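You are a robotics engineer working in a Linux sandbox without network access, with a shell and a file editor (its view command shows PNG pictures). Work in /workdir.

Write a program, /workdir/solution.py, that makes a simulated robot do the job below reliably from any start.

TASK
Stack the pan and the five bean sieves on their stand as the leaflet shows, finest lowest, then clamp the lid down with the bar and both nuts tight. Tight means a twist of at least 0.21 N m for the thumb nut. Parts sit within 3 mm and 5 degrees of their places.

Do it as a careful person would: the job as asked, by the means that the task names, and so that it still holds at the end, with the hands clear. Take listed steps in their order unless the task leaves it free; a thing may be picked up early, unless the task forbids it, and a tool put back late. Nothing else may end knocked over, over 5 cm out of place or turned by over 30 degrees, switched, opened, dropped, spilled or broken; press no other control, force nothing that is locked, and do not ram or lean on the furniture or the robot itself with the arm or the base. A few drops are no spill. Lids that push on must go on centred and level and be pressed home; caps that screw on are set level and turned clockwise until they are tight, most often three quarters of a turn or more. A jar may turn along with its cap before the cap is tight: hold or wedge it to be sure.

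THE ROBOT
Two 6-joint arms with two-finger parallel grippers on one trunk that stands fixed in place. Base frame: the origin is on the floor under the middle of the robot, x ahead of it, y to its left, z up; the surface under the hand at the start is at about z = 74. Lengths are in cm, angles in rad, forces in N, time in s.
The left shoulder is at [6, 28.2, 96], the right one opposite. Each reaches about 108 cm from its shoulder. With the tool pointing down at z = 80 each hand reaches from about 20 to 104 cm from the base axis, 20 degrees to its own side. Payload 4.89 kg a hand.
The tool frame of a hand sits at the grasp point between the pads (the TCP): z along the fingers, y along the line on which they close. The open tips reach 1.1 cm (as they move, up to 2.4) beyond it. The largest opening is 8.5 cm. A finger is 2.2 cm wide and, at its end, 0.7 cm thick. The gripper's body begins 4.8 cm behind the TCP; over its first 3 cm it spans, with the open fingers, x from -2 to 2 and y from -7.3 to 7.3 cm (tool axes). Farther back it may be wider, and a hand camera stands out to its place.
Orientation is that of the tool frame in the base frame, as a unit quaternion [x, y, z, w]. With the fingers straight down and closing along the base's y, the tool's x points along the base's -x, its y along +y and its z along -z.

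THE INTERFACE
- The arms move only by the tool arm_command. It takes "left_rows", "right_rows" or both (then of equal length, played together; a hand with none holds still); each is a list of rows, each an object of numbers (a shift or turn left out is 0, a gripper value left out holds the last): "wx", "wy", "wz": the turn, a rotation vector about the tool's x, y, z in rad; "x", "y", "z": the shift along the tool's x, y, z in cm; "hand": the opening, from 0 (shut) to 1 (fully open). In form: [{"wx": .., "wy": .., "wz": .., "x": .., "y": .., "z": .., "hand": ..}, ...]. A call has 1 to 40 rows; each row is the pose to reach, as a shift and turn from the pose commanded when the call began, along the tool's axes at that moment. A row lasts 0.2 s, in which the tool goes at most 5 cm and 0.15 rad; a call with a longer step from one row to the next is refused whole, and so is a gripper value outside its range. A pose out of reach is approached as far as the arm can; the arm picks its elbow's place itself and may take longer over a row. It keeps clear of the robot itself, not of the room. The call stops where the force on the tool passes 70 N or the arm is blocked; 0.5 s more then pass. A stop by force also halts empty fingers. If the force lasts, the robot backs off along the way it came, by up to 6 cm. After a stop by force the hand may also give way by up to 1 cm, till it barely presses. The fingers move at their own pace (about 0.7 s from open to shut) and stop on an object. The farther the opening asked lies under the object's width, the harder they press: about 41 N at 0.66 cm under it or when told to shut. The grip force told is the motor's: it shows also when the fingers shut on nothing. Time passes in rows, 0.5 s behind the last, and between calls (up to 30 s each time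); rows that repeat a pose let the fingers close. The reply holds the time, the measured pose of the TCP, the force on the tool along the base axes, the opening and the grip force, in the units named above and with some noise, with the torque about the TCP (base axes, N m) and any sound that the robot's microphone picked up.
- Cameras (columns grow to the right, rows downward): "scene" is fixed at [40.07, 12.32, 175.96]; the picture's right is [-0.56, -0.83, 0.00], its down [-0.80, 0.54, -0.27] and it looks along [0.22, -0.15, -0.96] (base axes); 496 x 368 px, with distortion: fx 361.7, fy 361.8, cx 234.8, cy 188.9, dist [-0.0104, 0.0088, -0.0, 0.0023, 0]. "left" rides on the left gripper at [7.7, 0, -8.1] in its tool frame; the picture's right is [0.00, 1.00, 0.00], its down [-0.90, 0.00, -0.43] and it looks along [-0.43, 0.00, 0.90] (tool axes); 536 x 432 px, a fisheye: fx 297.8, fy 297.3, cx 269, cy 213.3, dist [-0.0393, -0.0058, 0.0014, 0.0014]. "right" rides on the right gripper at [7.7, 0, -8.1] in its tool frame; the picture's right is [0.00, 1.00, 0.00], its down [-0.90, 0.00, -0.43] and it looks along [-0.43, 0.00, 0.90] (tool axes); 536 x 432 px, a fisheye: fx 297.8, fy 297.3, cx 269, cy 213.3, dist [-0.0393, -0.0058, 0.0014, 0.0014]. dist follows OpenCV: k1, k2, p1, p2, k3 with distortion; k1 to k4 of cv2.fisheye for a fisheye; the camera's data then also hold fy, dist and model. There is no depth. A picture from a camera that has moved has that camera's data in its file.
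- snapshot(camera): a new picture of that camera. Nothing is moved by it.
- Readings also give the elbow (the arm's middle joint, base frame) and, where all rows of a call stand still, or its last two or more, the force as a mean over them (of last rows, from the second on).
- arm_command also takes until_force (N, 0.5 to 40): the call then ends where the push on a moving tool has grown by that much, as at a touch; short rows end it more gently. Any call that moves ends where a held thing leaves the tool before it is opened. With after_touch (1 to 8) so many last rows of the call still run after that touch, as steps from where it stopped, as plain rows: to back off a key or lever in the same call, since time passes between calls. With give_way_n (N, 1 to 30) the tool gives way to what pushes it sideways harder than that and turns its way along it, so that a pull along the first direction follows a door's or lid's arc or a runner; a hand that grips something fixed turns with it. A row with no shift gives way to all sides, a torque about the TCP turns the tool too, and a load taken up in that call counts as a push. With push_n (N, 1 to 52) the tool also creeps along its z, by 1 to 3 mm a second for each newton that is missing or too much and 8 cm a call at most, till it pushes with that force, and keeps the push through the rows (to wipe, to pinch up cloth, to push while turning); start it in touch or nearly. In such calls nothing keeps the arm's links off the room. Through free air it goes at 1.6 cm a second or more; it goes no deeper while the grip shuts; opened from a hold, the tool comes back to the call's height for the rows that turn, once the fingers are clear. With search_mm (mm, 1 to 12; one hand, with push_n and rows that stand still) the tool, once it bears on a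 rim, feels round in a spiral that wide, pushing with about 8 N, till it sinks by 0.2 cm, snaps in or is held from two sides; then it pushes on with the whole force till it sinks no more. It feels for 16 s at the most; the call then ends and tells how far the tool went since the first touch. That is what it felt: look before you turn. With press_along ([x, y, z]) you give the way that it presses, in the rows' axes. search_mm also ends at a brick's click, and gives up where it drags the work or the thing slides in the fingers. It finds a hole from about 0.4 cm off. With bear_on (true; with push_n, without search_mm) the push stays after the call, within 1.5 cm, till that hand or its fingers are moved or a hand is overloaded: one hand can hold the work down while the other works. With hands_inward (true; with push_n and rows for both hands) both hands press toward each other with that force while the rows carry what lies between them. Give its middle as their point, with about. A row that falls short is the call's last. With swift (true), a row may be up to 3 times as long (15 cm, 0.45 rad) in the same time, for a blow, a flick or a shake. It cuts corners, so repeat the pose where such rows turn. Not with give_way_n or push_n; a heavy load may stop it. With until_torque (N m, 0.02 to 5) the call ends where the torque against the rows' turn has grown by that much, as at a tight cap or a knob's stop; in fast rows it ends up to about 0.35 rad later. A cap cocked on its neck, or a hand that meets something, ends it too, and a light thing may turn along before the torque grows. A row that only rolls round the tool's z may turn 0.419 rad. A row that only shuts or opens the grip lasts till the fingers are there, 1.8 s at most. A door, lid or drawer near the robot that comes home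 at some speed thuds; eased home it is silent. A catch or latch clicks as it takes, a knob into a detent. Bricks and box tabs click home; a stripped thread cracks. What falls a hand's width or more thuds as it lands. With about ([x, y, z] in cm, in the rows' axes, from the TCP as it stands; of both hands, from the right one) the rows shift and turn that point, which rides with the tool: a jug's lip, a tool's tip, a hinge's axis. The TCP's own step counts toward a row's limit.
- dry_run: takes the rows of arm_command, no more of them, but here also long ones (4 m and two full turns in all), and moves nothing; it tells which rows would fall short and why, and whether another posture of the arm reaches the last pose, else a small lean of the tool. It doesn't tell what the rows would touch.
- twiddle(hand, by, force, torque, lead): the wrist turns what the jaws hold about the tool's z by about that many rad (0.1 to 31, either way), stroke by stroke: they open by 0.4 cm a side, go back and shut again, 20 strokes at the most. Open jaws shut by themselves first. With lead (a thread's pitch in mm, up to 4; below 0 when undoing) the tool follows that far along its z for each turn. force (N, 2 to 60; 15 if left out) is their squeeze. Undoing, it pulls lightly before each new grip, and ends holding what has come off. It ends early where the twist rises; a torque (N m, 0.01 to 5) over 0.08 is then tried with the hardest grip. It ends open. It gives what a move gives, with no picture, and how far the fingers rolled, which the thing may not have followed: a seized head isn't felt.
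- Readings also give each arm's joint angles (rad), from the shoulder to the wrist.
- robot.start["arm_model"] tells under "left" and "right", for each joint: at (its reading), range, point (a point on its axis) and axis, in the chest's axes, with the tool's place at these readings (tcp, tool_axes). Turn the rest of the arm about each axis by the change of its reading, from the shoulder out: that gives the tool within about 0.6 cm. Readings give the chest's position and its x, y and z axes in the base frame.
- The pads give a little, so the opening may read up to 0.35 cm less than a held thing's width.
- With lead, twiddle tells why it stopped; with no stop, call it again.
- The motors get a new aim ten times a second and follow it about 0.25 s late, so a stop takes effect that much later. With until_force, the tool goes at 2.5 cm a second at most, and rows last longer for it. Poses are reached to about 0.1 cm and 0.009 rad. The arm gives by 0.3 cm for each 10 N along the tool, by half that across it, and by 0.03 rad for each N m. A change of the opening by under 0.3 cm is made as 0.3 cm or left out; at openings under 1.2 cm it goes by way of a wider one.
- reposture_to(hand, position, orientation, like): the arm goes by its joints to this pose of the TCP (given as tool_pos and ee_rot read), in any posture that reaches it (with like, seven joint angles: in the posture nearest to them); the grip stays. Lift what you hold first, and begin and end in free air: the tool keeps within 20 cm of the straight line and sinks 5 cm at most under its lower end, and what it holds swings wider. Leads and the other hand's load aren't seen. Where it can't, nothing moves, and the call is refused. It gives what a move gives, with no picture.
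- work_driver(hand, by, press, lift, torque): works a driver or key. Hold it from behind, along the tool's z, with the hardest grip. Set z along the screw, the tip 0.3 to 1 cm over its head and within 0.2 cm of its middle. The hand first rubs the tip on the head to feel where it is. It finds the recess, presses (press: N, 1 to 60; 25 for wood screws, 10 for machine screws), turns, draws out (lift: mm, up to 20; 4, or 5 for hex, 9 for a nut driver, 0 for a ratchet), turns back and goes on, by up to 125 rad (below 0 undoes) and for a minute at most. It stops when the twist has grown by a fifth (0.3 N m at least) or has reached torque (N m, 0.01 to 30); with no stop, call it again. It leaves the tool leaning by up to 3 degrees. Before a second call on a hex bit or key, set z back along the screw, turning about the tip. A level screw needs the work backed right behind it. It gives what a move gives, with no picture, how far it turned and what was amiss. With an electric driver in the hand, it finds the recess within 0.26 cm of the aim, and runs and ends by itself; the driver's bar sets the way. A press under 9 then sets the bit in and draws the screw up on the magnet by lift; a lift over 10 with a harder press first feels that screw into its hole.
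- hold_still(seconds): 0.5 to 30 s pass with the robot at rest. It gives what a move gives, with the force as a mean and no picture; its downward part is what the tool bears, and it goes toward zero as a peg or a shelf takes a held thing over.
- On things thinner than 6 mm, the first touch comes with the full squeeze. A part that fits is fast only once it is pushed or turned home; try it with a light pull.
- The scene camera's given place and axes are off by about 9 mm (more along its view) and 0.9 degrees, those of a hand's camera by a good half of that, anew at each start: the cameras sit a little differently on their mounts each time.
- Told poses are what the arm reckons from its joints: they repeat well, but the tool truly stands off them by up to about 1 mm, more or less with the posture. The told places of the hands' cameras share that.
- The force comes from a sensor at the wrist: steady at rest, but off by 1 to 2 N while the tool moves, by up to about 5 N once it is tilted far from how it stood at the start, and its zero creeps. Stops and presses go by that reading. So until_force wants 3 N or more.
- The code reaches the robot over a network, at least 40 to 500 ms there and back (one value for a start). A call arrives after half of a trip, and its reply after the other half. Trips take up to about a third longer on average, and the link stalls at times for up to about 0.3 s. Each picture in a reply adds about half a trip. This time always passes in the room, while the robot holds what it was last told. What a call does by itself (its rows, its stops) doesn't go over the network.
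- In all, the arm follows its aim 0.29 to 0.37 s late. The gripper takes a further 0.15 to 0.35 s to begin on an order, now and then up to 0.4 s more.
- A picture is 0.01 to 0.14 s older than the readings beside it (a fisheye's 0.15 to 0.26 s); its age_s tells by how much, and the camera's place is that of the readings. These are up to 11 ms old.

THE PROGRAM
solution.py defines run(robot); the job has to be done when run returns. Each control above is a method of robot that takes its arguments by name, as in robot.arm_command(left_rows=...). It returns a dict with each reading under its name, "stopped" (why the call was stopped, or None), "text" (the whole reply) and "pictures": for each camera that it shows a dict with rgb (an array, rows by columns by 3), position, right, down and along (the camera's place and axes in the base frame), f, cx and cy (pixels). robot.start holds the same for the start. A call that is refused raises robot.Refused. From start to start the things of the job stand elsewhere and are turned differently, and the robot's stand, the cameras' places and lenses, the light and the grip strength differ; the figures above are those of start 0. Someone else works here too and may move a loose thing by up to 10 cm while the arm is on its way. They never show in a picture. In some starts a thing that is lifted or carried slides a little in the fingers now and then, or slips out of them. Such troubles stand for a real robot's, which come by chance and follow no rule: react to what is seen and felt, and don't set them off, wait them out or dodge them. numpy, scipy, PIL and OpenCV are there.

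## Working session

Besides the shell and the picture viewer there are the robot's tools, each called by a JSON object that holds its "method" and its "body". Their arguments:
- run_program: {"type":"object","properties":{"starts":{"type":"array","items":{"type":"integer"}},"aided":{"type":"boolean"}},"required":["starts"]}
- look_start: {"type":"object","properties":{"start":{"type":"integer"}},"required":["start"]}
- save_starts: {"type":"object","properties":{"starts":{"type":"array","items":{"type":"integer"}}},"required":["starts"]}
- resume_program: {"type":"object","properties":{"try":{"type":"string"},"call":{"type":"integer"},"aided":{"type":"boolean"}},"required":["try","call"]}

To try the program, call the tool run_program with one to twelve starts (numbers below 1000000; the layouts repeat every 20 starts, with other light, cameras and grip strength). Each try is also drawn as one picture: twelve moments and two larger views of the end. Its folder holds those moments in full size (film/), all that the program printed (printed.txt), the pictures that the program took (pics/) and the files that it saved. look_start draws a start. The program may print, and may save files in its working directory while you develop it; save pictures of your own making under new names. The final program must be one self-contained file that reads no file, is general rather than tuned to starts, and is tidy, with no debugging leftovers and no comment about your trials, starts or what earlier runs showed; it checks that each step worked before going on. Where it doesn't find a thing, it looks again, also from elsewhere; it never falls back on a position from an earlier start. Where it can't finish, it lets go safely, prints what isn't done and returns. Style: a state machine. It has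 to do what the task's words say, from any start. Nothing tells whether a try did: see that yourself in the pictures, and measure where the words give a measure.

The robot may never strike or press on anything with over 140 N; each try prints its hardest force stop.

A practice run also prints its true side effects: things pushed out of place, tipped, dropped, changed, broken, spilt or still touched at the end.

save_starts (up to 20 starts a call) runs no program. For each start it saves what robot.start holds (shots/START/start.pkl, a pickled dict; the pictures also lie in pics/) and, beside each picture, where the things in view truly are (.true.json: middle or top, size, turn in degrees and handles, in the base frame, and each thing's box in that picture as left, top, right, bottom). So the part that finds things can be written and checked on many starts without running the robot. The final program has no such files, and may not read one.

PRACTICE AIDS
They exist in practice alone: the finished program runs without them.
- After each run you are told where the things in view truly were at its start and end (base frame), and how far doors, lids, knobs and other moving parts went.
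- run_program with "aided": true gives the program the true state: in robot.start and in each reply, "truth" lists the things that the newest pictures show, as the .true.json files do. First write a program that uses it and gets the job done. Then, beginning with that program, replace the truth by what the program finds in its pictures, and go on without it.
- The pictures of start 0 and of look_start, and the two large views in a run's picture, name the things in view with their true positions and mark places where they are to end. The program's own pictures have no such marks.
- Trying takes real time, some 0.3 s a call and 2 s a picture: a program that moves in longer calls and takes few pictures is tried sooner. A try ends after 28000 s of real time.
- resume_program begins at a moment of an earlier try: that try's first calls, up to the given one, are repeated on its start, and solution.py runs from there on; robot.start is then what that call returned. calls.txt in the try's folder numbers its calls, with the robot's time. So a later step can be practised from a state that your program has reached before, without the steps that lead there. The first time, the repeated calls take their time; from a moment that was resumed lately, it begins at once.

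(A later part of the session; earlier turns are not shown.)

```bash
cd /workdir; cat src/d_arm.py; sed -n 1,260p src/e_job.py
```

```text
# ---------------------------------------------------------------- arms

class Arm:
    """One arm with its gripper and camera."""

    WRIST, OFFSET, KNUCKLE, REACH, ROLL = 24.2, 13.7, 10.0, 80.2, 2.85
    UPPER_ARM, FOREARM, OPEN = 42.5, 39.2, 8.5

    def __init__(self, robot, side):
        self.robot, self.side = robot, side
        self.sign = 1 if side == "right" else -1
        self.base = np.add(robot.start["arm_model"][side]["point"][0], robot.start["chest position"])
        self.mount, self.calibrated = np.zeros(6), False
        self.note(robot.start)

    def note(self, reply):
        side = self.side
        self.pose = frame(reply[side + "_tool_pos"], Rotation.from_quat(reply[side + "_ee_rot"]).as_rotvec())
        self.width = reply[side + "_width"]
        self.force = np.array(reply.get(side + "_mean force", reply[side + "_wrist_force"]), float)
        self.twist = reply[side + "_torque"][2]
        self.roll = self.sign * reply[side + "_joint angles"][6]
        self.stopped = reply["stopped"]

    @property
    def position(self):
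        return self.pose[:3, 3].copy()

    def posture(self, pose):
        """The arm's bearing, its stretch from the shoulder, and where its outer wrist joint is."""
        wrist = pose[:3, 3] - self.WRIST * pose[:3, 2] - self.base
        span = max(np.hypot(wrist[0], wrist[1]), self.OFFSET + 1)
        bearing = np.arctan2(wrist[1], wrist[0]) - self.sign * np.arcsin(self.OFFSET / span)
        across = direction(bearing + np.pi / 2)
        knuckle = wrist - self.sign * self.OFFSET * across - self.KNUCKLE * unit(np.cross(pose[:3, 2], across))
        return bearing, np.linalg.norm(knuckle), knuckle + self.base

    def roll_at(self, pose):
        return wrap(np.pi + self.posture(pose)[0] - heading_and_lean(pose)[0])

    def reaches(self, pose):
        return 16 < self.posture(pose)[1] < self.REACH and abs(self.roll_at(pose)) < self.ROLL

    def within_reach(self, pose):
        """The pose, with the fingers leaned outward as far as it takes to get there."""
        pose = pose.copy()
        for _ in range(40):
            bearing, stretch, _ = self.posture(pose)
            if stretch < self.REACH:
                break
            turn = direction(bearing - np.pi / 2) * max(0.002, (stretch - self.REACH) / 30)
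            pose[:3, :3] = frame(turn=turn)[:3, :3] @ pose[:3, :3]
        return pose

    def coordinates(self, pose):
        """Position, lean and a heading that is unwrapped within the range of the wrist."""
        lean = heading_and_lean(pose)[1]
        return np.r_[pose[:3, 3], np.pi + self.posture(pose)[0] - self.roll_at(pose), lean]

    def trace(self, targets, speed):
        """Coordinates for each row of a straight path through the targets."""
        corners = np.array([self.coordinates(pose) for pose in [self.pose, *targets]])
        steps = np.diff(corners, axis=0)
        cost = np.maximum(np.linalg.norm(steps[:, :3], axis=1) / speed, np.linalg.norm(steps[:, 3:], axis=1) / 0.13)
        clock = np.r_[0, np.cumsum(cost + 1e-6)]
        ticks = np.linspace(0, clock[-1], int(np.ceil(clock[-1])) + 1)
        return np.column_stack([np.interp(ticks, clock, column) for column in corners.T])

    def rows(self, trace, opening=None):
        """Rows that follow a trace from the present pose, eased at both ends."""
        padded = np.vstack([trace[:1], trace, trace[-1:], trace[-1:]])
        rows, start, before = [], inverse(self.pose), self.pose
        for c in (padded[:-2] + padded[1:-1] + padded[2:]) / 3:
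            pose = hand_pose(c[:3], c[3], c[4:])
            if self.posture(pose)[1] > self.REACH + 0.7:
                pose = self.within_reach(pose)
            gap = Rotation.from_matrix(before[:3, :3].T @ pose[:3, :3]).as_rotvec()
            parts = int(np.linalg.norm(gap) / 0.147) + 1
            for share in np.arange(1, parts + 1) / parts:
                between = before @ frame(turn=share * gap)
                between[:3, 3] += share * (pose[:3, 3] - before[:3, 3])
                rows.append(row(start @ between, opening))
            before = pose
        return rows

    def send(self, rows, **options):
        self.note(self.robot.arm_command(**{self.side + "_rows": rows}, **options))
        return self.stopped

    def go(self, *targets, speed=4.5, opening=None, **options):
        """Move through the targets; returns why the arm stopped early, or None."""
        for piece in pieces(self.trace(targets, speed)):
            if self.send(self.rows(piece, opening), **options):
                break
        return self.stopped

    def route(self, target, height=TRAVEL):
        """Up, across and down to the target."""
        level = max(height, min(self.pose[2, 3], target[2, 3]))
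        low = [end for end in (self.pose, target) if end[2, 3] < level - 0.3]
        return [*(self.within_reach(raised(end, level - end[2, 3])) for end in low), target]

    def grip(self, opening):
        self.send([row(opening=opening)] * 2)

    def touch(self, target, force=6.0, speed=0.3):
        """Creep toward a target; returns whether something was met on the way."""
        return self.go(target, speed=speed, until_force=force) is not None

    def spin(self, angle, opening, advance=0.0, step=0.4, start=None, pivot=0.0, **options):
        """Go to `start` if given, set the grip, and roll clockwise about an axis `pivot` ahead of the TCP."""
        first = np.eye(4) if start is None else inverse(self.pose) @ start
        axis = frame((pivot, 0, 0))
        rows = [row(first @ axis @ frame(advance * share * UP, angle * share * UP) @ inverse(axis), opening)
                for share in np.linspace(0, 1, int(abs(angle) / step) + 2)]
        return self.send([row(first), *rows], **options)

    def stir(self):
        """Go round in small circles under a light push."""
        circles = [row(frame(shift)) for shift in 0.15 * direction(np.arange(16) * np.pi / 4)]
        self.send([*circles, row(), row()], push_n=5)

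    def rest(self, seconds=0.5):
        self.note(self.robot.hold_still(seconds=seconds))

    def look(self):
        self.rest()
        return View(self.robot.snapshot(camera=self.side)["pictures"][self.side], self)

    def underside(self, pose, opening):
        """Points on the downward faces of the hand."""
        inner, tip = opening / 2, fingertip(opening)
        faces = [(-2, 2, 0, inner, -4.8), (-1.1, 1.1, inner, inner + 0.7, tip),
                 (-1.35, 1.35, inner, inner + 1.5, tip - 1.4), (-2, 2, inner, inner + 2.5, -2.0),
                 (-2, 2, inner, min(inner + 4.3, 7.3), -3.5), (-2, 2, inner, 6.5 + 0.1 * opening, -5.0),
                 (-5.7, 10, 0, 2, -7.5)]
        points = np.array([(x, side * y, z) for back, front, near, far, z in faces for side in (-1, 1)
                           for x in np.linspace(back, front, int(front - back) + 2)
                           for y in np.linspace(near, far, int(far - near) + 2)])
        around = direction(np.arange(24) * np.pi / 12)
        return carry(pose, np.vstack([points, *(4.6 * around - height * UP for height in (8, 13, 18))]))

    def links(self, pose):
        """Points along the wrist and along the forearm, each with the radius of that link."""
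        bearing, stretch, knuckle = self.posture(pose)
        corner = knuckle + self.OFFSET * self.sign * direction(bearing + np.pi / 2)
        wrist = [np.linspace(end, corner, 8) for end in (pose[:3, 3] - self.WRIST * pose[:3, 2], knuckle)]
        way = (knuckle - self.base) / stretch
        along = (self.UPPER_ARM ** 2 - self.FOREARM ** 2 + stretch ** 2) / (2 * stretch)
        elbow = self.base + along * way + np.sqrt(max(self.UPPER_ARM ** 2 - along ** 2, 0)) * unit(UP - way[2] * way)
        return [(np.vstack(wrist), 6.0), (np.linspace(knuckle, elbow, 20), 8.2)]

    def right_edge(self, pose):
        """How far to the right the wrist needs room."""
        return min(backed(pose, self.WRIST)[1, 3] - 10, self.posture(pose)[2][1] - 6)


def fingertip(opening):
    """How far the fingers reach beyond the TCP."""
    return 2.4 - 1.3 * (opening / Arm.OPEN) ** 2.3


def row(step=np.eye(4), opening=None):
    turn = Rotation.from_matrix(step[:3, :3]).as_rotvec()
    values = dict(zip(("x", "y", "z", "wx", "wy", "wz"), map(float, (*step[:3, 3], *turn))))
    if opening is not None:
        values["hand"] = opening / Arm.OPEN
    return values


def pieces(trace, longest=22):
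    """Cut a trace into stretches that fit one call each."""
    count = int(np.ceil((len(trace) - 1) / longest))
    cuts = np.linspace(0, len(trace) - 1, count + 1).round().astype(int)
    return [trace[a:b + 1] for a, b in zip(cuts, cuts[1:])]


def go_together(arms, routes, opening=None):
    """Move both arms at once, each along its own route."""
    traces = [arm.trace(route, 4.5) for arm, route in zip(arms, routes)]
    count = max(map(len, traces))
    traces = [np.vstack([trace, trace[[-1] * (count - len(trace))]]) for trace in traces]
    for stretch in zip(*map(pieces, traces)):
        rows = [arm.rows(piece, opening) for arm, piece in zip(arms, stretch)]
        count = max(map(len, rows))
        reply = arms[0].robot.arm_command(
            **{arm.side + "_rows": own + own[-1:] * (count - len(own)) for arm, own in zip(arms, rows)})
        for arm in arms:
            arm.note(reply)
        if reply["stopped"]:
            return reply["stopped"]
    return None


# ---------------------------------------------------------------- the job

BENCH = ((24, 104), (-66, 40))                                  # where loose parts are looked for
DEPTH = {"ring": 3.8, "lid": 4.1, "bar": 2.6, "nut": 2.8}       # height of the TCP over the foot of a gripped part
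GIRTH = {"ring": 0.45, "lid": 1.8, "bar": 3.4, "nut": 2.95}     # opening when it is gripped
OPENING = {"ring": 2.05, "lid": 3.6, "bar": 4.3, "nut": 4.2}    # opening on the way down to it
ENTRY = {"ring": SPIGOT, "lid": SPIGOT, "bar": 2.3, "nut": 0.4}  # how far it slides into or over its seat
LEAD = 0.125 / (2 * np.pi)                                      # a nut's advance for each rad
FREE_RUN = 35.0                                                 # rad that a nut is spun, ending just clear of the bar
TWIST_AIM, TWIST_LEAST = 0.36, 0.28                             # N m; both leave a margin over the 0.21 asked for
AWKWARD = 12                                                    # cost of a plan above which dragging first is weighed
LEAFLET_SLOPE = 0.7                                             # how far its board leans back for each cm of height
ATTEMPTS = 7


def lowest(entries):
    return min(entries, key=lambda entry: entry[0])


def alike(a, b):
    """From 0 to 1, how nearly two poses of a hand have the fingers in the same place."""
    lean, turn = np.linalg.norm(a[:3, 2] - b[:3, 2]), np.sin(yaw_of(a) - yaw_of(b))
    return np.exp(-(apart(a, b) / 3) ** 2 - (2 * turn) ** 2 - (4 * lean) ** 2)


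class Thread:
    """A nut on its rod: the arm that works it, where that arm has its axis, and how far it has run."""

    def __init__(self, arm, axis):
        self.arm, self.axis = arm, axis
        self.turned, self.eased = 0.0, 0
        self.caught, self.tight, self.seen_home = False, False, False

    def hand(self, heading):
        foot = max(ROD_TOP - ENTRY["nut"] - LEAD * self.turned, BAR_SEAT + BAR_HEIGHT)
        return hand_pose((*self.axis, TABLE + foot + DEPTH["nut"]), heading)


class Job:
    """The state machine: each state is a method that does one step and returns the next state."""

    def __init__(self, robot):
        self.arms = [Arm(robot, "left"), Arm(robot, "right")]
        self.stand, self.bar = stand(), bar()
        self.nuts = [nut("first nut"), nut("second nut")]
        self.layers = [pan(), *(sieve(name, hue) for name, hue in SIEVES.items()), lid()]
        self.order = [*self.layers, self.bar, *self.nuts]
        self.seats = {part: frame((0, 0, PLATE + PITCH * level)) for level, part in enumerate(self.layers)}
        self.seats[self.bar] = frame((0, 0, BAR_SEAT))
        for side, part in zip((-1, 1), self.nuts):
            self.seats[part] = frame((side * ROD, 0, ROD_TOP - ENTRY["nut"]))
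        self.placed, self.threads = [], {}
        self.attempts = dict.fromkeys(self.order, 0)
        self.arm, self.part = self.arms[1], self.order[0]
        self.grasp = None               # pose of the hand that takes the part
        self.hold = None                # where the part lies in the tool's frame while it is held
        self.goal = None                # where the part is to go
        self.release = None             # pose of the hand that puts it there
        self.errand = None              # state that follows once it is gripped
        self.bedding = None             # the arm that bedded the bar in, and its pose
        self.vacated = []               # places on the table that the stacked parts have left free
        self.bumps = []                 # grasps at which the fingers ran into something
        self.blocks = {arm: [] for arm in self.arms}    # grasps at which a link of the arm did
        self.wall = -60.0               # how far to the right the arms may go
        self.back = np.inf              # how far ahead the leaflet's foot may be

    def run(self):
        state = self.survey
        while state is not None:
            print('==', state.__name__, self.part.name, self.arm.side, 't', self.arm.robot.clock, 'call', self.arm.robot.n)  # dbg
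            try:
                state = state()
            except (Trouble, self.arm.robot.Refused) as trouble:
                print(f"{self.part.name}: {trouble}")
                self.attempts[self.part] += 1
                if self.attempts[self.part] > ATTEMPTS + 2:
                    break
                state = self.recover if self.attempts[self.part] < ATTEMPTS else self.give_up
        self.report()

    def report(self):
        undone = [f"the {part.name} is not in place" for part in self.order if part not in self.placed]
        undone += [f"the {part.name} is not tight" for part, thread in self.threads.items() if not thread.tight]
        if undone:
            print("Not done: " + "; ".join(undone) + ".")
        elif not all(thread.seen_home for thread in self.threads.values()):
            print("All is stacked and both nuts are tight, but they were not seen to lie on the bar.")
        else:
            print("Done: pan, sieves and lid are stacked, and the bar is clamped with both nuts tight.")

    # ------------------------------------------------------------ keeping track of things

    def others(self, part=None):
        return [other for other in (self.stand, *self.order) if other is not part and other.pose is not None]

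    def unstacked(self, part=None):
        return [other for other in self.others(part) if other not in self.placed]

    def seat(self, part):
        return self.stand.pose @ self.seats[part]

    def on_stack(self, part, pose):
        return apart(pose, self.stand.pose) < ROD + 1 and pose[2, 3] > self.seat(part)[2, 3] - 1

    def put_stand(self, pose):
        self.stand.pose = pose
        for part in self.placed:
            part.pose = self.seat(part)

    def look(self):
        view = self.arm.look()
        if self.hold is not None:
            self.part.pose = view.hand @ self.hold
        return view

    def find(self, part, views, area=BENCH):
        """Look for a part on the table; sets its pose and returns whether it was found.

        After a mishap it may lie any way up.
        """
        others, fallen = self.others(part), self.attempts.get(part)
        area = ((area[0][0], min(area[0][1], self.back + 4.5)), area[1])
        best = (0.3 if part.name == "pan" else 0.5 if fallen and part.kind == "nut" else 0.4, None)
        for view in views:
            own = [other for other in views if other.arm is view.arm and view.arm.calibrated]
            for certainty, pose in (fallen_sightings if fallen else sightings)(view, part, area, others):
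                if len(own) > 1:
                    pose = fit(own, part, pose, others, 0.3)
                    certainty *= min(1.0, (agreement(own, part, pose, others) or 0.0) / 0.7) ** 2
                if part.pose is not None and apart(pose, part.pose) < 1.5:
                    certainty += 0.15
                best = max(best, (certainty, pose), key=lambda entry: entry[0])
            if best[0] > 0.55:
                break
        print('      find', part.name, '%.2f' % best[0], fmt(best[1]) if best[1] is not None else None)  # dbg
        if best[1] is not None:
            part.pose = best[1]
        return best[1] is not None

    def find_near(self, part, view, span=12):
        x, y = part.pose[:2, 3]
        return self.find(part, [view], ((x - span, x + span), (y - span, y + span)))

    def find_on_stack(self, part, view):
        """Look for a part that lies on top of the stack, seated or askew."""
        seat, others = self.seat(part), self.unstacked(part)
        trials = [raised(seat, lift) for lift in (0, ENTRY[part.kind])]
        trials += [seat @ frame(0.5 * UP, 0.1 * direction(k * np.pi / 3)) for k in range(6)]
        pose = best_of(view, part, trials, others, 0.5 if part.kind == "nut" else 2.0)
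        found = proof(view, part, pose, others) > 0.6 and pose[2, 3] > seat[2, 3] - 0.5
        print('      on stack', part.name, fmt(inverse(seat) @ pose), proof(view, part, pose, others))  # dbg
        if found:
            part.pose = pose
        return found

    def search(self, part):
        """Look for a part from one place after another, with either hand."""
        spots = [((x, side * y, 110), heading) for heading in (np.pi, 0.6 * np.pi, 1.4 * np.pi)
                 for x, y in ((64, 14), (68, 34), (46, 30)) for side in (-1, 1)]
        spots.sort(key=lambda spot: (spot[1] != np.pi, (spot[0][1] > 0) != (self.arm.side == "left")))
        if part.pose is not None:
            x, y = part.pose[:2, 3]
            spots.insert(0, ((np.clip(x - 3, 42, 80), np.clip(y, -40, 35), 108), np.pi))
        for position, heading in spots:
            self.use(self.arms[int(position[1] < 0)])
            self.travel(self.arm.within_reach(hand_pose(position, heading)), opening=Arm.OPEN)
            if self.find(part, [self.look()]):
                return
        self.attempts[self.part] += 2
        raise Trouble(f"the {part.name} is nowhere to be seen")

    def watch_stand(self, view):
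        """Bring the stand's pose up to date; returns False if the view shows that it has gone."""
        others = self.others(self.stand)
        pose = fit([view], self.stand, self.stand.pose, others, 0.4)
        share = agreement([view], self.stand, pose, others)
        print('      stand', fmt(pose), share)  # dbg
        if share is None:
            return True
        if share < 0.55:
            before = self.stand.pose
            x, y = before[:2, 3]
            found = sightings(view, self.stand, ((x - 12, x + 12), (y - 12, y + 12)), self.unstacked(self.stand))
            if not found:
                return False
            pose = facing(max(found, key=lambda entry: entry[0])[1], before)
        self.put_stand(pose)
        return True

    def seated(self, view, part, seat, least=0.45):
        others = self.unstacked(part) + [other for other in self.nuts if other in self.placed and other is not part]
        pose = fit([view], part, seat, others, 0.3)
        pose = settle([view], part, pose, others, level_freedom(part) + (0, 0, 0.3, 0.05, 0.05, 0))
        error, share = inverse(seat) @ pose, proof(view, part, pose, others)
        print('      seated', part.name, fmt(error), share)  # dbg
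        return (share > least and np.linalg.norm(error[:2, 3]) < 0.4 and abs(error[2, 3]) < 0.35
                and tilt_of(error) < (0.1 if part.kind == "nut" else 0.04))

    # ------------------------------------------------------------ planning

    def clearance(self, arm, pose, part, place):
        """The least gap between the arm and the other parts, on the way down to a part at some place."""
        others = self.unstacked(part) if self.on_stack(part, place) else self.others(part)
        bodies = [(arm.underside(pose, OPENING[part.kind]), 0.0), *arm.links(pose)]
        if any(points[:, 2].min() - radius < TABLE for points, radius in bodies):
            return 0.0
        return min(gap_to(points, others) - radius for points, radius in bodies)

    def cost(self, arm, pose, part, place):
        """How awkward a pose of the hand is; infinite if it will not do."""
        if not arm.reaches(pose) or arm.right_edge(pose) < self.wall:
            return np.inf
        x, y, z = arm.underside(pose, OPENING[part.kind]).T
        gap = self.clearance(arm, pose, part, place)
        if gap < 0.2 or y.min() < min(self.wall + 3.3, place[1, 3] - 2.7):
            return np.inf
        near_wall = -58 - min(arm.right_edge(pose), y.min() - 3.3)
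        near_leaflet = np.max(x - LEAFLET_SLOPE * (z - TABLE)) - self.back
        stretch = arm.posture(raised(pose, 10))[1]
        bumped = sum(alike(pose, bump) for bump in self.bumps)
        bumped += sum(4 * np.exp(-(apart(pose, block) / 6) ** 2) for block in self.blocks[arm])
        return (3 / gap * (gap < 3) + 0.25 * arm.roll_at(pose) ** 2 + 0.03 * stretch + 0.4 * max(0, stretch - 74)
                + 0.4 * max(0, near_wall) + 4 * max(0, near_leaflet) + 6 * bumped)

    def grasps(self, part, place, makeshift=False):
        """(cost, pose) for the ways to grip a part; makeshift ones serve only to drag it."""
        headings = np.arange(24) * np.pi / 12 - yaw_of(place) if part.round else (0, np.pi)
        offsets = {"ring": [(0, side * (RING - WALL / 2), 0) for side in (-1, 1)],
                   "bar": [(x, 0, 0) for x in ((0, -4, 4, -7, 7) if makeshift else (0, -2, 2, -4, 4))]}
        leans = (0, -0.3, 0.3, -0.6, 0.6) if makeshift else (0,)
        height = DEPTH[part.kind] + 0.4 * makeshift
        return [(0.5 * abs(offset[0]) + 5 * abs(lean),
                 backed(place @ hand_pose(height * UP, heading) @ frame(offset + 2 * UP, (0, lean, 0)), 2))
                for heading in headings for offset in offsets.get(part.kind, [(0, 0, 0)]) for lean in leans]

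    def deliveries(self, arm, part, hold, goal):
        """(cost, pose) for the ways in which a hand can bring a held part to a goal."""
        turn = yaw_of(goal) - heading_and_lean(goal @ inverse(hold))[0]
        turns = turn + np.arange(12) * np.pi / 6 if part.round else (0, np.pi)
        poses = [goal @ frame(turn=angle * UP) @ inverse(hold) for angle in turns]
        return [(self.cost(arm, pose, part, goal), pose) for pose in poses]

    def plan(self, part, place):
        """The best (cost, arm, grasp) for bringing a part from a place to its seat."""
        best = (np.inf, None, None)
        for arm in self.arms:
            ends = {}
            for extra, grasp in self.grasps(part, place):
                cost = extra + self.cost(arm, grasp, part, place) + 1.5 * (arm is not self.arm)
                if cost < best[0]:
                    hold = inverse(grasp) @ place
                    key = tuple(hold[:2, 3].round(1) + 0.0)
                    if key not in ends:
                        ends[key] = self.deliveries(arm, part, hold, self.seat(part))
                    cost += min(end + 0.4 * abs(arm.roll_at(pose) - arm.roll_at(grasp)) for end, pose in ends[key])
                    best = lowest([best, (cost, arm, grasp)])
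        return best

    def plan_drag(self, part):
        """The best (cost, arm, grasp, release) for dragging a part to where it can be taken."""
```

```bash
cd /workdir; sed -n 260,560p src/e_job.py
```

```text
        """The best (cost, arm, grasp, release) for dragging a part to where it can be taken."""
        cost, arm, grasp = lowest([(extra + self.cost(arm, grasp, part, part.pose), arm, grasp)
                                   for arm in self.arms for extra, grasp in self.grasps(part, part.pose, True)])
        rim, others = carry(part.pose, part.solids[0].rim), self.others(part)
        room = min(0.5, gap_to(rim, others)) - 0.05
        options = [(np.inf, arm, grasp, None)]
        for way in direction(np.arange(12) * np.pi / 6):
            for distance in range(1, 19):
                shift = distance * way
                place = shifted(part.pose, shift)
                if gap_to(rim + shift, others) < room or np.isinf(self.cost(arm, shifted(grasp, shift), part, place)):
                    break
                if distance % 3 == 0:
                    total = cost + self.plan(part, place)[0] + 0.3 * distance
                    options.append((total, arm, grasp, shifted(grasp, shift)))
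        return lowest(options)

    def leaning_grip(self, middle, heading, lean, base):
        """The hand across a nut, leaned about the line on which it closes, with its tips clear of the base."""
        pose = backed(hand_pose(middle, heading) @ frame(turn=(0, lean, 0)), 1.8)
        corner = pose[2, 3] - fingertip(GIRTH["nut"]) * np.cos(lean) - 1.1 * abs(np.sin(lean))
        return raised(pose, max(0.0, base + 0.25 - corner))

    def plan_turn(self, part):
        """The best (cost, arm, grasp, release) for turning a toppled nut by up to a right angle toward upright.

        Where there is no room for that, it is only carried to a free place.
        """
        middle, axis = carry(part.pose, UP), part.pose[:3, 2]
        base = TABLE + PLATE * (middle[2] > TABLE + PLATE)
        around = np.arange(12) * np.pi / 6
        ups = around if axis[2] < -0.5 else [np.arctan2(axis[1], axis[0])]      # the side that is to come up
        central = upright(*np.mean(BENCH, 1))
        places = [(max(0.0, 22 - apart(place, self.stand.pose)) + 0.15 * apart(place, central), place)
                  for place in self.vacated]
        options = [(np.inf, None, None, None)]
        for arm in self.arms:
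            for back, start, end in ((0, -0.5, 1.0), (np.pi, 1.0, -0.5)):
                grasps = [(24 * lack, self.leaning_grip(middle, up + back, start + lack * (end - start), base))
                          for up in ups for lack in (0, 1 / 6, 1 / 3, 1 / 2, 1)]
                first, grasp = lowest([(extra + self.cost(arm, pose, part, part.pose), pose) for extra, pose in grasps])
                for (extra, place), heading in product(places, around):
                    pose = self.leaning_grip(place[:3, 3] + NUT * UP, heading, end, TABLE)
                    options.append((first + extra + self.cost(arm, pose, part, place), arm, grasp, pose))
        return lowest(options)

    def choose(self, part):
        """How to go about a part: (cost, arm, grasp, where the hand goes with it, the state that takes it there)."""
        if part.kind == "nut" and tilt_of(part.pose) > 1:
            return (*self.plan_turn(part), self.turn_over)
        choice = (*self.plan(part, part.pose), None, self.lift)
        if choice[0] > AWKWARD and not self.on_stack(part, part.pose):
            choice = lowest([choice, (*self.plan_drag(part), self.drag_clear)])
        return choice

    def delivery(self):
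        """The pose of the hand that puts the held part at its goal."""
        arm = self.arm
        cost, pose = lowest([(cost + 0.4 * abs(arm.roll_at(pose) - arm.roll), pose)
                             for cost, pose in self.deliveries(arm, self.part, self.hold, self.goal)])
        if np.isinf(cost):
            raise Trouble("the hand cannot bring it to its place")
        return pose

    def aim(self):
        """Correct the delivery pose for the latest goal and hold."""
        turn = heading_and_lean(self.release)[0] - heading_and_lean(self.goal @ inverse(self.hold))[0]
        turn = turn if self.part.round else np.pi * np.round(turn / np.pi)
        self.release = self.goal @ frame(turn=turn * UP) @ inverse(self.hold)

    # ------------------------------------------------------------ moving

    def move(self, *targets, **options):
        if self.arm.go(*targets, **options):
            raise Trouble(f"the {self.arm.side} arm stopped: {self.arm.stopped}")

    def travel(self, target, **options):
        self.move(*self.arm.route(target), **options)

    def rise(self):
        if self.arm.position[2] < TRAVEL - 0.3:
            self.move(self.arm.within_reach(raised(self.arm.pose, TRAVEL - self.arm.position[2])))

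    def park(self, arm):
        rest = hand_pose((40, -46 * arm.sign, 108), np.pi)
        if apart(arm.pose, rest) > 2 and arm.go(*arm.route(rest)):
            raise Trouble(f"the {arm.side} arm stopped: {arm.stopped}")

    def use(self, arm):
        self.park(self.arms[arm is self.arms[0]])
        self.arm = arm

    def overlook_stand(self):
        """A view of the whole stand from above."""
        arm = self.arm
        spot = self.stand.pose[:3, 3] + 5 * unit(self.stand.pose[:3, 1] * np.sign(-self.stand.pose[0, 1]))
        self.travel(arm.within_reach(hand_pose((*spot[:2], TRAVEL + 2), 0.95 * np.pi)), opening=Arm.OPEN)
        view = self.look()
        if not self.watch_stand(view):
            before = self.stand.pose
            self.search(self.stand)
            self.put_stand(facing(self.stand.pose, before))
            raise Trouble("the stand has moved")
        return view

    def gripping(self):
        girth = GIRTH[self.part.kind]
        return girth - 0.3 < self.arm.width < girth + 0.5

    def check_hold(self):
        """Look at the held part, note where it lies in the fingers, and return the view."""
        view = self.look()
        hold = in_hand(view, self.part, self.hold) if self.gripping() else None
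        if hold is None:
            raise Trouble("it is not in the hand as it should be")
        self.hold, self.part.pose = hold, view.hand @ hold
        return view

    def let_go(self):
        if self.hold is not None:
            self.part.pose = self.arm.pose @ self.hold
        self.arm.grip(OPENING[self.part.kind])
        self.hold = None

    # ------------------------------------------------------------ states: finding and taking

    def survey(self):
        """Look over the bench with both hands, and let each measure its camera round the stand."""
        views = []
        for x, y, z in ((54, 26, 114), (70, 30, 108)):
            routes = [arm.route(hand_pose((x, -arm.sign * y, z), np.pi)) for arm in self.arms]
            if go_together(self.arms, routes, Arm.OPEN):
                raise Trouble("the arms stopped on their way to look round")
            views += [arm.look() for arm in self.arms]
        if not self.find(self.stand, views):
            self.search(self.stand)
        for arm in self.arms:
            self.use(arm)
            spot = self.stand.pose[:2, 3] + 7 * unit(arm.base[:2] - self.stand.pose[:2, 3])
            ahead = np.pi + arm.posture(hand_pose((*spot, TRAVEL), np.pi))[0]
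            for turn, back, z in ((-1.7, 0, 104), (-0.6, 5, 112), (0.6, 0, 104), (1.7, 2, 108)):
                self.travel(arm.within_reach(hand_pose((spot[0] - back, spot[1], z), ahead + turn)))
                views.insert(0, arm.look())
            self.measure_camera([view for view in views if view.arm is arm])
        for part in sorted(self.order, key=lambda part: part.name == "pan"):
            if part.pose is None:
                self.find(part, views)
        if all(part.pose is not None for part in self.nuts):
            self.pair_nuts()
        if all(part.pose is not None for part in self.order):
            self.back = max(part.pose[0, 3] for part in self.others()) + 6.5
        self.wall = min(self.wall, *(part.pose[1, 3] - 20 for part in self.others()))
        return self.approach

    def pair_nuts(self):
        """The nut nearer to the stand goes first, and on the rod that is farther from the other nut."""
        first, second = self.nuts
        first.pose, second.pose = sorted((first.pose, second.pose), key=lambda pose: apart(pose, self.stand.pose))
        if apart(self.seat(first), second.pose) < apart(self.seat(second), second.pose):
            self.seats[first], self.seats[second] = self.seats[second], self.seats[first]

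    def measure_camera(self, views):
        arm, marks = self.arm, []
        for part in (self.stand, *self.layers[1:-1], self.bar):
            if self.find(part, views) if part.pose is None else any(self.find_near(part, view, 3) for view in views):
                marks.append(part)
        if self.stand in marks:
            for part, pose in zip(marks, calibrate(arm, views, marks, self.others)):
                part.pose = pose
            arm.calibrated = (agreement(views[:4], self.stand, self.stand.pose, self.others(self.stand)) or 0) > 0.6
        print('      mount', arm.side, arm.mount.round(4), [part.name for part in marks], fmt(self.stand.pose))  # dbg
        if not arm.calibrated:
            arm.mount, self.stand.pose = np.zeros(6), None
            raise Trouble(f"the {arm.side} camera could not be measured")

    def approach(self):
        """Go over the next part until it is seen to lie where the grasp was planned."""
        part = self.part = next(part for part in self.order if part not in self.placed)
        if self.attempts[part] >= ATTEMPTS:
            return self.give_up
        if part.pose is None:
            self.search(part)
        for _ in range(5):
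            planned = part.pose
            cost, arm, grasp, self.release, self.errand = self.choose(part)
            if np.isinf(cost):
                raise Trouble("no hand can get at it")
            self.use(arm)
            self.travel(arm.within_reach(raised(backed(grasp, 3), 6)), opening=OPENING[part.kind])
            view = self.look()
            if not (self.on_stack(part, planned) and self.find_on_stack(part, view) or self.find_near(part, view)):
                self.search(part)
                continue
            part.pose = facing(part.pose, planned, part.round)
            self.grasp = part.pose @ inverse(planned) @ grasp
            print('      grasp', arm.side, fmt(self.grasp), 'cost %.1f' % cost, 'moved %.2f' % apart(self.grasp, grasp), 'gap %.2f' % self.clearance(arm, self.grasp, part, part.pose), self.errand.__name__, self.release is not None and fmt(self.release))  # dbg
            if (apart(self.grasp, grasp) < 1.2 and np.abs(self.grasp - grasp)[:3, :3].max() < 0.15
                    and self.clearance(arm, self.grasp, part, part.pose) > 0.1):
                return self.take
        raise Trouble("it does not stay where it is seen")

    def take(self):
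        """Go down and grip the part."""
        arm, near = self.arm, backed(self.grasp, 3)
        self.move(raised(near, 3), near, speed=2.5)
        if arm.touch(self.grasp, speed=0.5):
            (self.blocks[arm] if "blocked" in arm.stopped else self.bumps).append(self.grasp)
            raise Trouble("the arm met something on the way down")
        arm.grip(0)
        print('      grip', arm.width, arm.force, fmt(arm.pose))  # dbg
        if not self.gripping():
            raise Trouble("the fingers did not close on it")
        return self.errand

    def lift(self):
        """See how the part lies in the fingers, and take it up."""
        arm, part = self.arm, self.part
        hold = inverse(arm.pose) @ part.pose
        hold[:2, 3] = (inverse(self.grasp) @ part.pose)[:2, 3]
        view = self.look()
        if part.kind == "nut" and self.attempts[part] and tilt_of(way_up(view, (arm.pose @ hold)[:3, 3], ())[1]) > 1:
            raise Trouble("it is the wrong way up")
        self.hold = in_hand(view, part, hold)
        if self.hold is None:
            raise Trouble("it is not between the fingers as it should be")
        if part.kind != "nut" and part.pose[2, 3] < TABLE + 0.1:
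            self.vacated.append(part.pose)
        self.move(raised(self.grasp, 2), speed=1.0)
        return self.sight

    def drag_clear(self):
        """Drag the gripped part over the table to where there is room to take it."""
        shift = (self.release - self.grasp)[:3, 3] * (1, 1, 0)
        if self.arm.touch(shifted(self.grasp, shift), force=12, speed=0.5):
            raise Trouble("it caught on something while it was dragged")
        self.part.pose = shifted(self.part.pose, shift)
        self.let_go()
        self.attempts[self.part] += 1
        return self.approach

    def turn_over(self):
        """Lay the gripped nut down on a free place, turned toward standing on its foot."""
        self.part.pose = self.release @ inverse(self.grasp) @ self.part.pose
        self.move(raised(self.grasp, 2), speed=1.0)
        self.travel(raised(self.release, 2), speed=3.5)
        self.arm.touch(raised(self.release, -1), speed=0.25)
        print('      laid', fmt(self.arm.pose), fmt(self.release), self.arm.width, self.arm.force)  # dbg
        self.let_go()
        self.move(backed(self.arm.pose, 3), speed=1.0)
        self.attempts[self.part] += 1
        return self.locate

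    # ------------------------------------------------------------ states: stacking

    def sight(self):
        """Bring the camera over the place where the part goes, and measure that place."""
        arm, part = self.arm, self.part
        for _ in range(3):
            self.goal = self.seat(part)
            self.release = self.delivery()
            inward = np.sign(self.release[:3, 1] @ (arm.base - self.release[:3, 3]))
            beside = {"lid": (-7.5, 0, 0), "bar": (-5, 11 * inward, 0)}.get(part.kind, (-3, 0, 0))
            spot = self.release @ frame(beside)
            self.travel(arm.within_reach(raised(spot, TRAVEL - spot[2, 3])), speed=3.5)
            view, before = self.check_hold(), self.stand.pose
            if self.watch_stand(view) and apart(before, self.stand.pose) < 1.5:
                self.goal = self.measure_seat(view)
                return self.lower
        raise Trouble("the stand is not where it was")

    def measure_seat(self, view):
        """Where the part has to go, by the rod that it goes over or the part that it will rest on."""
        part, seat = self.part, self.seat(self.part)
        if part.kind == "nut":
            mark, expected, others = rod_tip(), raised(seat, ENTRY["nut"]), [part]
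        elif self.placed:
            mark = self.placed[-1]
            expected, others = mark.pose, self.unstacked()
        else:
            return seat
        pose = fit([view], mark, expected, others, 0.3)
        off = pose[:3, 3] - expected[:3, 3]
        print('      mark', mark.name, fmt(pose), agreement([view], mark, pose, others), 'off', off.round(2))  # dbg
        if (agreement([view], mark, pose, others) or 0) < 0.55:
            return seat
        if part.kind == "bar":
            return shifted(seat, off / 2)
        return shifted(seat, off - unit(off) * min(0.04 * (part.kind != "nut"), np.linalg.norm(off)))

    def shortfall(self):
        """How far the held part is above its goal."""
        return (self.arm.pose @ self.hold - self.goal)[2, 3]

    def lower(self):
        """Lower the part on to its seat and feel that it gets all the way down; if not, try a little aside."""
        arm, part = self.arm, self.part
        entry = ENTRY[part.kind]
        play = min(0.4, 0.6 * entry)
        self.aim()
        self.move(*arm.route(raised(self.release, entry + 3.5), arm.position[2]), speed=3.5)
        for aside in (np.zeros(3), np.zeros(3), *(0.2 * direction(np.array([0, 2, 4, 1, 3, 5]) * np.pi / 3))):
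```

```bash
cd /workdir; sed -n 560,800p src/e_job.py; cat src/z_dev.py src/t_drop.py src/t_turn.py
```

```text
        for aside in (np.zeros(3), np.zeros(3), *(0.2 * direction(np.array([0, 2, 4, 1, 3, 5]) * np.pi / 3))):
            self.check_hold()
            self.aim()
            target = shifted(self.release, aside)
            self.move(raised(target, entry + 2), raised(target, entry + 0.6), speed=1.2)
            touched = arm.touch(raised(target, -0.7), speed=0.25)
            print('      touched', touched, 'short %.2f' % self.shortfall(), (arm.pose - target)[:2, 3].round(2), arm.force)  # dbg
            if not self.gripping():
                raise Trouble("it slipped from the fingers")
            if not touched:
                raise Trouble("there is nothing under it")
            if self.shortfall() > play:
                self.check_hold()
            if self.shortfall() <= play:
                return {"bar": self.bed_in, "nut": self.mount_nut}.get(part.kind, self.inspect)
            self.move(raised(arm.pose, 1.5), speed=1.0)
        raise Trouble("it does not go down on to its seat")

    def bed_in(self):
        """Stir the bar under a light push, so that it does not hang on the rods just short of the lid."""
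        self.bedding = (self.arm, self.arm.pose)
        self.arm.stir()
        print('      bedded short %.2f' % self.shortfall(), self.arm.force)  # dbg
        return self.inspect

    def inspect(self):
        """Let go, and see from above that the part has stayed on its seat."""
        self.let_go()
        self.rise()
        view = self.look()
        self.watch_stand(view)
        if not self.seated(view, self.part, self.seat(self.part)):
            raise Trouble("it does not sit right")
        return self.accept

    def accept(self):
        self.placed.append(self.part)
        self.put_stand(self.stand.pose)
        return self.approach

    # ------------------------------------------------------------ states: the nuts

    def mount_nut(self):
        """The nut stands on the tip of its rod: give it its first turn, unless it lies askew in the fingers."""
        arm, hold = self.arm, self.hold
        self.threads[self.part] = Thread(arm, carry(arm.pose, hold[:3, 3] * (1, 0, 1))[:2])
        self.hold = None
        self.accept()
        if np.linalg.norm(heading_and_lean(arm.pose)[1]) < 0.04:
            self.catch(hold[0, 3])
        else:
            self.leave_nut()
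        return self.start_thread

    def catch(self, pivot=0.0):
        """Turn the gripped nut under a light push, then pull to feel whether the thread holds it."""
        arm, thread = self.arm, self.threads[self.part]
        angle = min(2.6, Arm.ROLL - arm.roll)
        arm.spin(angle, 0, step=0.14, pivot=pivot, push_n=6)
        low = arm.position[2]
        print('      pushed', angle, arm.position, arm.force, arm.twist)  # dbg
        arm.send([row(frame(-lift * UP)) for lift in (0.2, 0.4, 0.55, 0.55, 0.55)])
        print('      pull', arm.position[2] - low, arm.force, arm.width)  # dbg
        if self.gripping() and arm.position[2] - low < 0.15:
            thread.caught, thread.turned = True, angle
        arm.send([row(frame(0.4 * UP))] * 2)

    def wind_back(self):
        """Bring the open hand round the nut, with the wrist at the start of its range; returns the pose to grip in."""
        thread = self.threads[self.part]
        self.use(thread.arm)
        arm = self.arm
        pose = thread.hand(np.pi + arm.posture(thread.hand(0))[0] + Arm.ROLL - 0.05)
        if np.linalg.norm(arm.position - pose[:3, 3]) < 1:
            arm.spin(0.05 - Arm.ROLL - arm.roll, OPENING["nut"])
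        else:
            self.travel(raised(pose, 3), opening=OPENING["nut"])
            arm.touch(pose, speed=0.5)
        if arm.stopped:
            raise Trouble("the fingers met something beside it")
        return pose

    def check_nut(self):
        """The fingers have to be on the nut; if it has left its rod, it is a loose part again."""
        if not self.gripping():
            self.placed.remove(self.part)
            del self.threads[self.part]
            raise Trouble("it is not on its rod")

    def grip_nut(self):
        """Take the nut afresh with the hardest grip; returns the twist that is read before it is gripped."""
        start = self.wind_back()
        zero = self.arm.twist
        self.arm.spin(0, 0, start=start)
        self.check_nut()
        return zero

    def screw(self, angle, rise):
        """Turn the gripped nut slowly; returns whether the twist rose by that much before the stroke's end."""
        stopped = self.arm.spin(angle, 0, step=0.04, until_torque=rise)
        if stopped and "torque" not in stopped:
            raise Trouble(f"the {self.arm.side} arm stopped: {stopped}")
        return bool(stopped)

    def start_thread(self):
        """Take the nut afresh and turn it until its thread has caught."""
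        for _ in range(5):
            if self.threads[self.part].caught:
                return self.run_down
            self.grip_nut()
            self.catch()
        raise Trouble("its thread does not catch")

    def leave_nut(self):
        self.let_go()
        self.rise()

    def run_down(self):
        """Spin the nut on, stroke by stroke, to just over the bar, so that the bar stays level."""
        thread = self.threads[self.part]
        while thread.turned < FREE_RUN - 0.5:
            start = self.wind_back()
            arm, unloaded = self.arm, self.arm.force
            angle = min(2 * Arm.ROLL - 0.1, FREE_RUN - thread.turned)
            if arm.spin(angle, GIRTH["nut"] - 0.4, LEAD * angle, start=start):
                raise Trouble(f"the {arm.side} arm stopped: {arm.stopped}")
            self.check_nut()
            thread.turned += angle
            thread.axis = thread.axis + np.clip(0.025 * (arm.force - unloaded)[:2], -0.15, 0.15)
            print('      stroke %.2f %.2f' % (angle, thread.turned), thread.axis.round(2), unloaded, arm.force, arm.twist, arm.width)  # dbg
        return self.feel_nut

    def feel_nut(self):
        """The nut should still turn freely; if it does not, the bar hangs on the rods, short of the lid."""
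        thread = self.threads[self.part]
        self.grip_nut()
        resisted = self.screw(1.0, 0.13)
        print('      felt', resisted, self.arm.roll, self.arm.twist, self.arm.force)  # dbg
        if resisted and self.bedding and thread.eased < 2:
            return self.free_bar
        thread.turned += 1.0
        if len(self.threads) == len(self.nuts):
            return self.tighten
        self.leave_nut()
        return self.approach

    def free_bar(self):
        """Ease the nut off, take the bar again and bed it in."""
        thread, (arm, grasp) = self.threads[self.part], self.bedding
        self.arm.spin(1.5 - self.arm.roll, OPENING["nut"])
        self.arm.spin(-3.0, 0)
        thread.turned, thread.eased = FREE_RUN - 4.0, thread.eased + 1
        self.leave_nut()
        self.use(arm)
        self.travel(raised(grasp, 3), opening=OPENING["bar"])
        if not arm.touch(grasp, speed=0.5):
            arm.grip(0)
            arm.stir()
            print('      bedded again', arm.position - grasp[:3, 3], arm.force, arm.width)  # dbg
        self.leave_nut()
        return self.run_down

    def twist_nut(self):
        """Turn the nut slowly with the hardest grip; returns whether it twice stood the twist aimed at.

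        Where the fingers slip over its ribs before that, the next stroke aims lower.
        """
        stood = 0
        for aim in np.linspace(TWIST_AIM, TWIST_LEAST, 4):
            zero, arm = self.grip_nut(), self.arm
            while arm.roll < Arm.ROLL - 0.3:
                angle, rise = min(1.4, Arm.ROLL - arm.roll), max(0.05, aim - (arm.twist - zero))
                stood += self.screw(angle, rise)
                print('      twist aim %.2f rise %.2f roll %.2f twist %.2f zero %.2f' % (aim, rise, arm.roll, arm.twist - zero, zero), stood, arm.force, arm.width)  # dbg
                if stood == 2:
                    return True
        return False

    def tighten(self):
        """Tighten the nuts in turn, try the one done first again, and see that each lies on the bar."""
        for self.part in (self.nuts[1], *self.nuts):
            thread = self.threads[self.part]
            thread.tight = self.twist_nut()
            if not thread.tight:
                raise Trouble("it does not come tight")
            self.leave_nut()
            seat = self.seat(self.part)
            home = raised(seat, TABLE + BAR_SEAT + BAR_HEIGHT - seat[2, 3])
            thread.seen_home = self.seated(self.look(), self.part, home)
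        return self.finish

    def finish(self):
        for arm in self.arms:
            self.park(arm)

    # ------------------------------------------------------------ states: after a mishap

    def recover(self):
        """Get the hand clear, and go on from what is known of the part."""
        self.arm.rest()
        if not all(arm.calibrated for arm in self.arms):
            return self.survey
        if self.hold is not None and self.gripping():
            return self.sight if self.attempts[self.part] % 2 else self.set_down
        self.let_go()
        self.rise()
        return self.start_thread if self.part in self.threads else self.locate

    def put_back(self):
        """Put the held part down where it was taken."""
        self.travel(raised(self.grasp, 4), speed=3.5)
        self.arm.touch(raised(self.grasp, -0.5), speed=0.4)

    def set_down(self):
        self.put_back()
        self.let_go()
        self.rise()
        return self.locate

    def locate(self):
        """Find the part again, on the stack or on the table."""
        part = self.part
        if part.pose is not None and apart(part.pose, self.stand.pose) < 14 and part.kind != "nut":
            view = self.overlook_stand()
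            if self.seated(view, part, self.seat(part), 0.55):
                return self.accept
            if self.find_on_stack(part, view):
                return self.approach
        self.search(part)
        return self.approach

    def give_up(self):
        if self.hold is not None and self.gripping():
            self.put_back()
        self.let_go()
        return self.finish


def run(robot):
    Job(robot).run()


# ---- development logging
import pickle as _pickle, time as _time, sys as _sys, io as _io
class _Logged:
    def __init__(s, robot):
        s._r = robot; s.start = robot.start; s.Refused = robot.Refused; s.n = 0; s.past = []
        for _name, _call in globals().get('RESUMES', []):
            for _line in open('/workdir/runs/%s/calls.txt' % _name):
                _w = _line.split()
                if _w[0] == str(_call) and abs(float(_w[1]) - robot.start['clock']) < 0.3: globals()['RESUME'] = (_name, _call)
        if 'RESUME' in globals():
            with open('/workdir/runs/%s/log.pkl' % RESUME[0], 'rb') as f:
                s.past = [_pickle.load(f) for _ in range(RESUME[1] + 1)]
            s.start = s.past[0][2]; s.out = _sys.stdout; _sys.stdout = _io.StringIO()
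        s.clock = s.start.get('clock')
        s.f = open('log.pkl', 'wb'); _pickle.dump(('start', {}, s.start), s.f); s.f.flush()
    def __getattr__(s, name):
        def call(**k):
            s.n += 1
            if s.n < len(s.past):
                was, _, r = s.past[s.n]
                if s.n == len(s.past) - 1 or was != name: _sys.stdout = s.out
                assert was == name, (s.n, was, name)
            else: r = getattr(s._r, name)(**k)
            s.clock = r.get('clock', s.clock)
            _pickle.dump((name, k, r), s.f); s.f.flush()
            if r.get('stopped'): print('   [%d t=%s %s]' % (s.n, s.clock, r['stopped'][:90]))
            return r
        return call
_run = run
def run(robot):
    global _R
    out = _sys.stdout; _sys.stdout = open('dbg.txt', 'w', buffering=1)
    _R = _Logged(robot); t = _time.time()
    try: _run(_R)
    finally:
        _sys.stdout.flush(); _sys.stdout = out
        for line in open('dbg.txt'):
            if line[0] not in ' =': print(line[:110].rstrip())
        print('calls', _R.n, 'real', round(_time.time() - t), 'cpu', round(_time.process_time(), 1))

# test only: let parts go on their way, to see how they land and whether they are found again
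import random as _random
def _tell(job):
    t = job.arm.robot.snapshot(camera='scene')['truth']; t = t['things'] if isinstance(t, dict) else t
    name = {'pan': 'catch pan', 'lid': 'sieve lid', 'bar': 'clamp bar'}.get(job.part.name, 'thumb nut' if job.part.kind == 'nut' else job.part.name + ' sieve')
    print('TRUTH', [(x['centre'], x['tilt']) for x in t if name in x['name']])
_sight0, _survey0 = Job.sight, Job.survey
def _sight(self):
    arm = self.arm
    if not self.todo.get(self.part):
        return _sight0(self)
    k = self.todo[self.part].pop(); self.attempts[self.part] = 0
    self.goal = self.seat(self.part); release = self.delivery()
    trace = arm.trace(arm.route(arm.within_reach(raised(release, TRAVEL - release[2, 3]))), 3.5)
    k = min(k, len(trace) - 5)
    rows = arm.rows(trace)[:k + 3]
    for r in rows[k - 2:]: r['hand'] = (GIRTH[self.part.kind] + 0.9) / 8.5
    print('DROP', self.part.name, 'from', fmt(self.part.pose), 'row', k, 'at', trace[k][:3].round(1), 'stand', fmt(self.stand.pose))
    arm.send(rows); arm.rest(1.5); self.let_go(); self.rise()
    if self.part.kind == 'nut': self.park(arm)
    _tell(self)
    raise Trouble('dropped')
def _survey(self):
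    nxt = _survey0(self)
    _random.seed(int(self.stand.pose[0, 3] * 70))
    R = _random.randint
    self.todo = {p: [R(8, 14)] for p in [self.layers[0], self.layers[-1], *_random.sample(self.layers[1:-1], 2)]}
    self.todo[self.bar] = [R(5, 12)]
    for p in self.nuts: self.todo[p] = [R(4, 12), R(4, 12)]
    return nxt
def _run_down(self):
    self.leave_nut()
    return self.finish if len(self.threads) == 2 else self.approach
Job.sight, Job.survey, Job.run_down = _sight, _survey, _run_down

# test only: begin with the stack finished, topple a nut, and let the program right it
import re as _re, pickle as _pk
FROM = '017_start52'
ATTEMPTS = 12
def _tell(job, what='thumb nut'):
    t = job.arm.robot.snapshot(camera='scene')['truth']; t = t['things'] if isinstance(t, dict) else t
    print('TRUTH', [(x['centre'], x['tilt']) for x in t if what in x['name']])
_init, _choose, _locate = Job.__init__, Job.choose, Job.locate
def _init2(self, robot):
    now = robot.start; robot.start = {**_pk.load(open('/workdir/runs/%s/log.pkl' % FROM, 'rb'))[2], **now}
    _init(self, robot); r = robot.hold_still(seconds=0.5)
    for a in self.arms: a.note(r)
def _survey(self):
    txt = open('/workdir/runs/%s/printed.txt' % FROM).read().split('== accept bar')[0]
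    for m in _re.finditer(r'mount (\w+) \[([^\]]+)\]', txt):
        a = self.arms[m[1] == 'right']; a.mount = np.array(m[2].split(), float); a.calibrated = True
    P = lambda m: upright(float(m[0]), float(m[1]), 74, np.radians(float(m[2])))
    pat = r' \(([-\d.]+) ([-\d.]+) 74.00 t 0.0 0.0 y ([-\d.]+)\)'
    self.placed = [*self.layers, self.bar]; self.put_stand(P(_re.findall('  stand' + pat, txt)[-1]))
    for p in self.nuts: p.pose = P(_re.findall('find ' + p.name + r' [\d.]+' + pat, txt)[-1])
    self.vacated = [P(_re.findall('find ' + p.name + r' [\d.]+' + pat, txt)[-1]) for p in self.placed]
    self.pair_nuts(); self.wrong = {self.nuts[0]: 2, self.nuts[1]: 1}
    return self.approach
def _choose2(self, part):
    if self.wrong[part] > 0:
        true = part.pose; part.pose = true @ frame(2 * UP, (0, np.pi, 0)); c = self.plan_turn(part); part.pose = true
        return (*c, self.turn_over)
    return _choose(self, part)
def _locate2(self):
    self.wrong[self.part] -= 1; self.rise(); _tell(self)
    return _locate(self)
def _sight(self):
    print('RECOVERED'); self.put_back(); self.let_go(); self.rise(); _tell(self)
    if self.part is self.nuts[1]: return None
    self.order.remove(self.part); self.order.append(self.part)
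    return self.approach
Job.__init__, Job.survey, Job.choose, Job.locate, Job.sight = _init2, _survey, _choose2, _locate2, _sight
```

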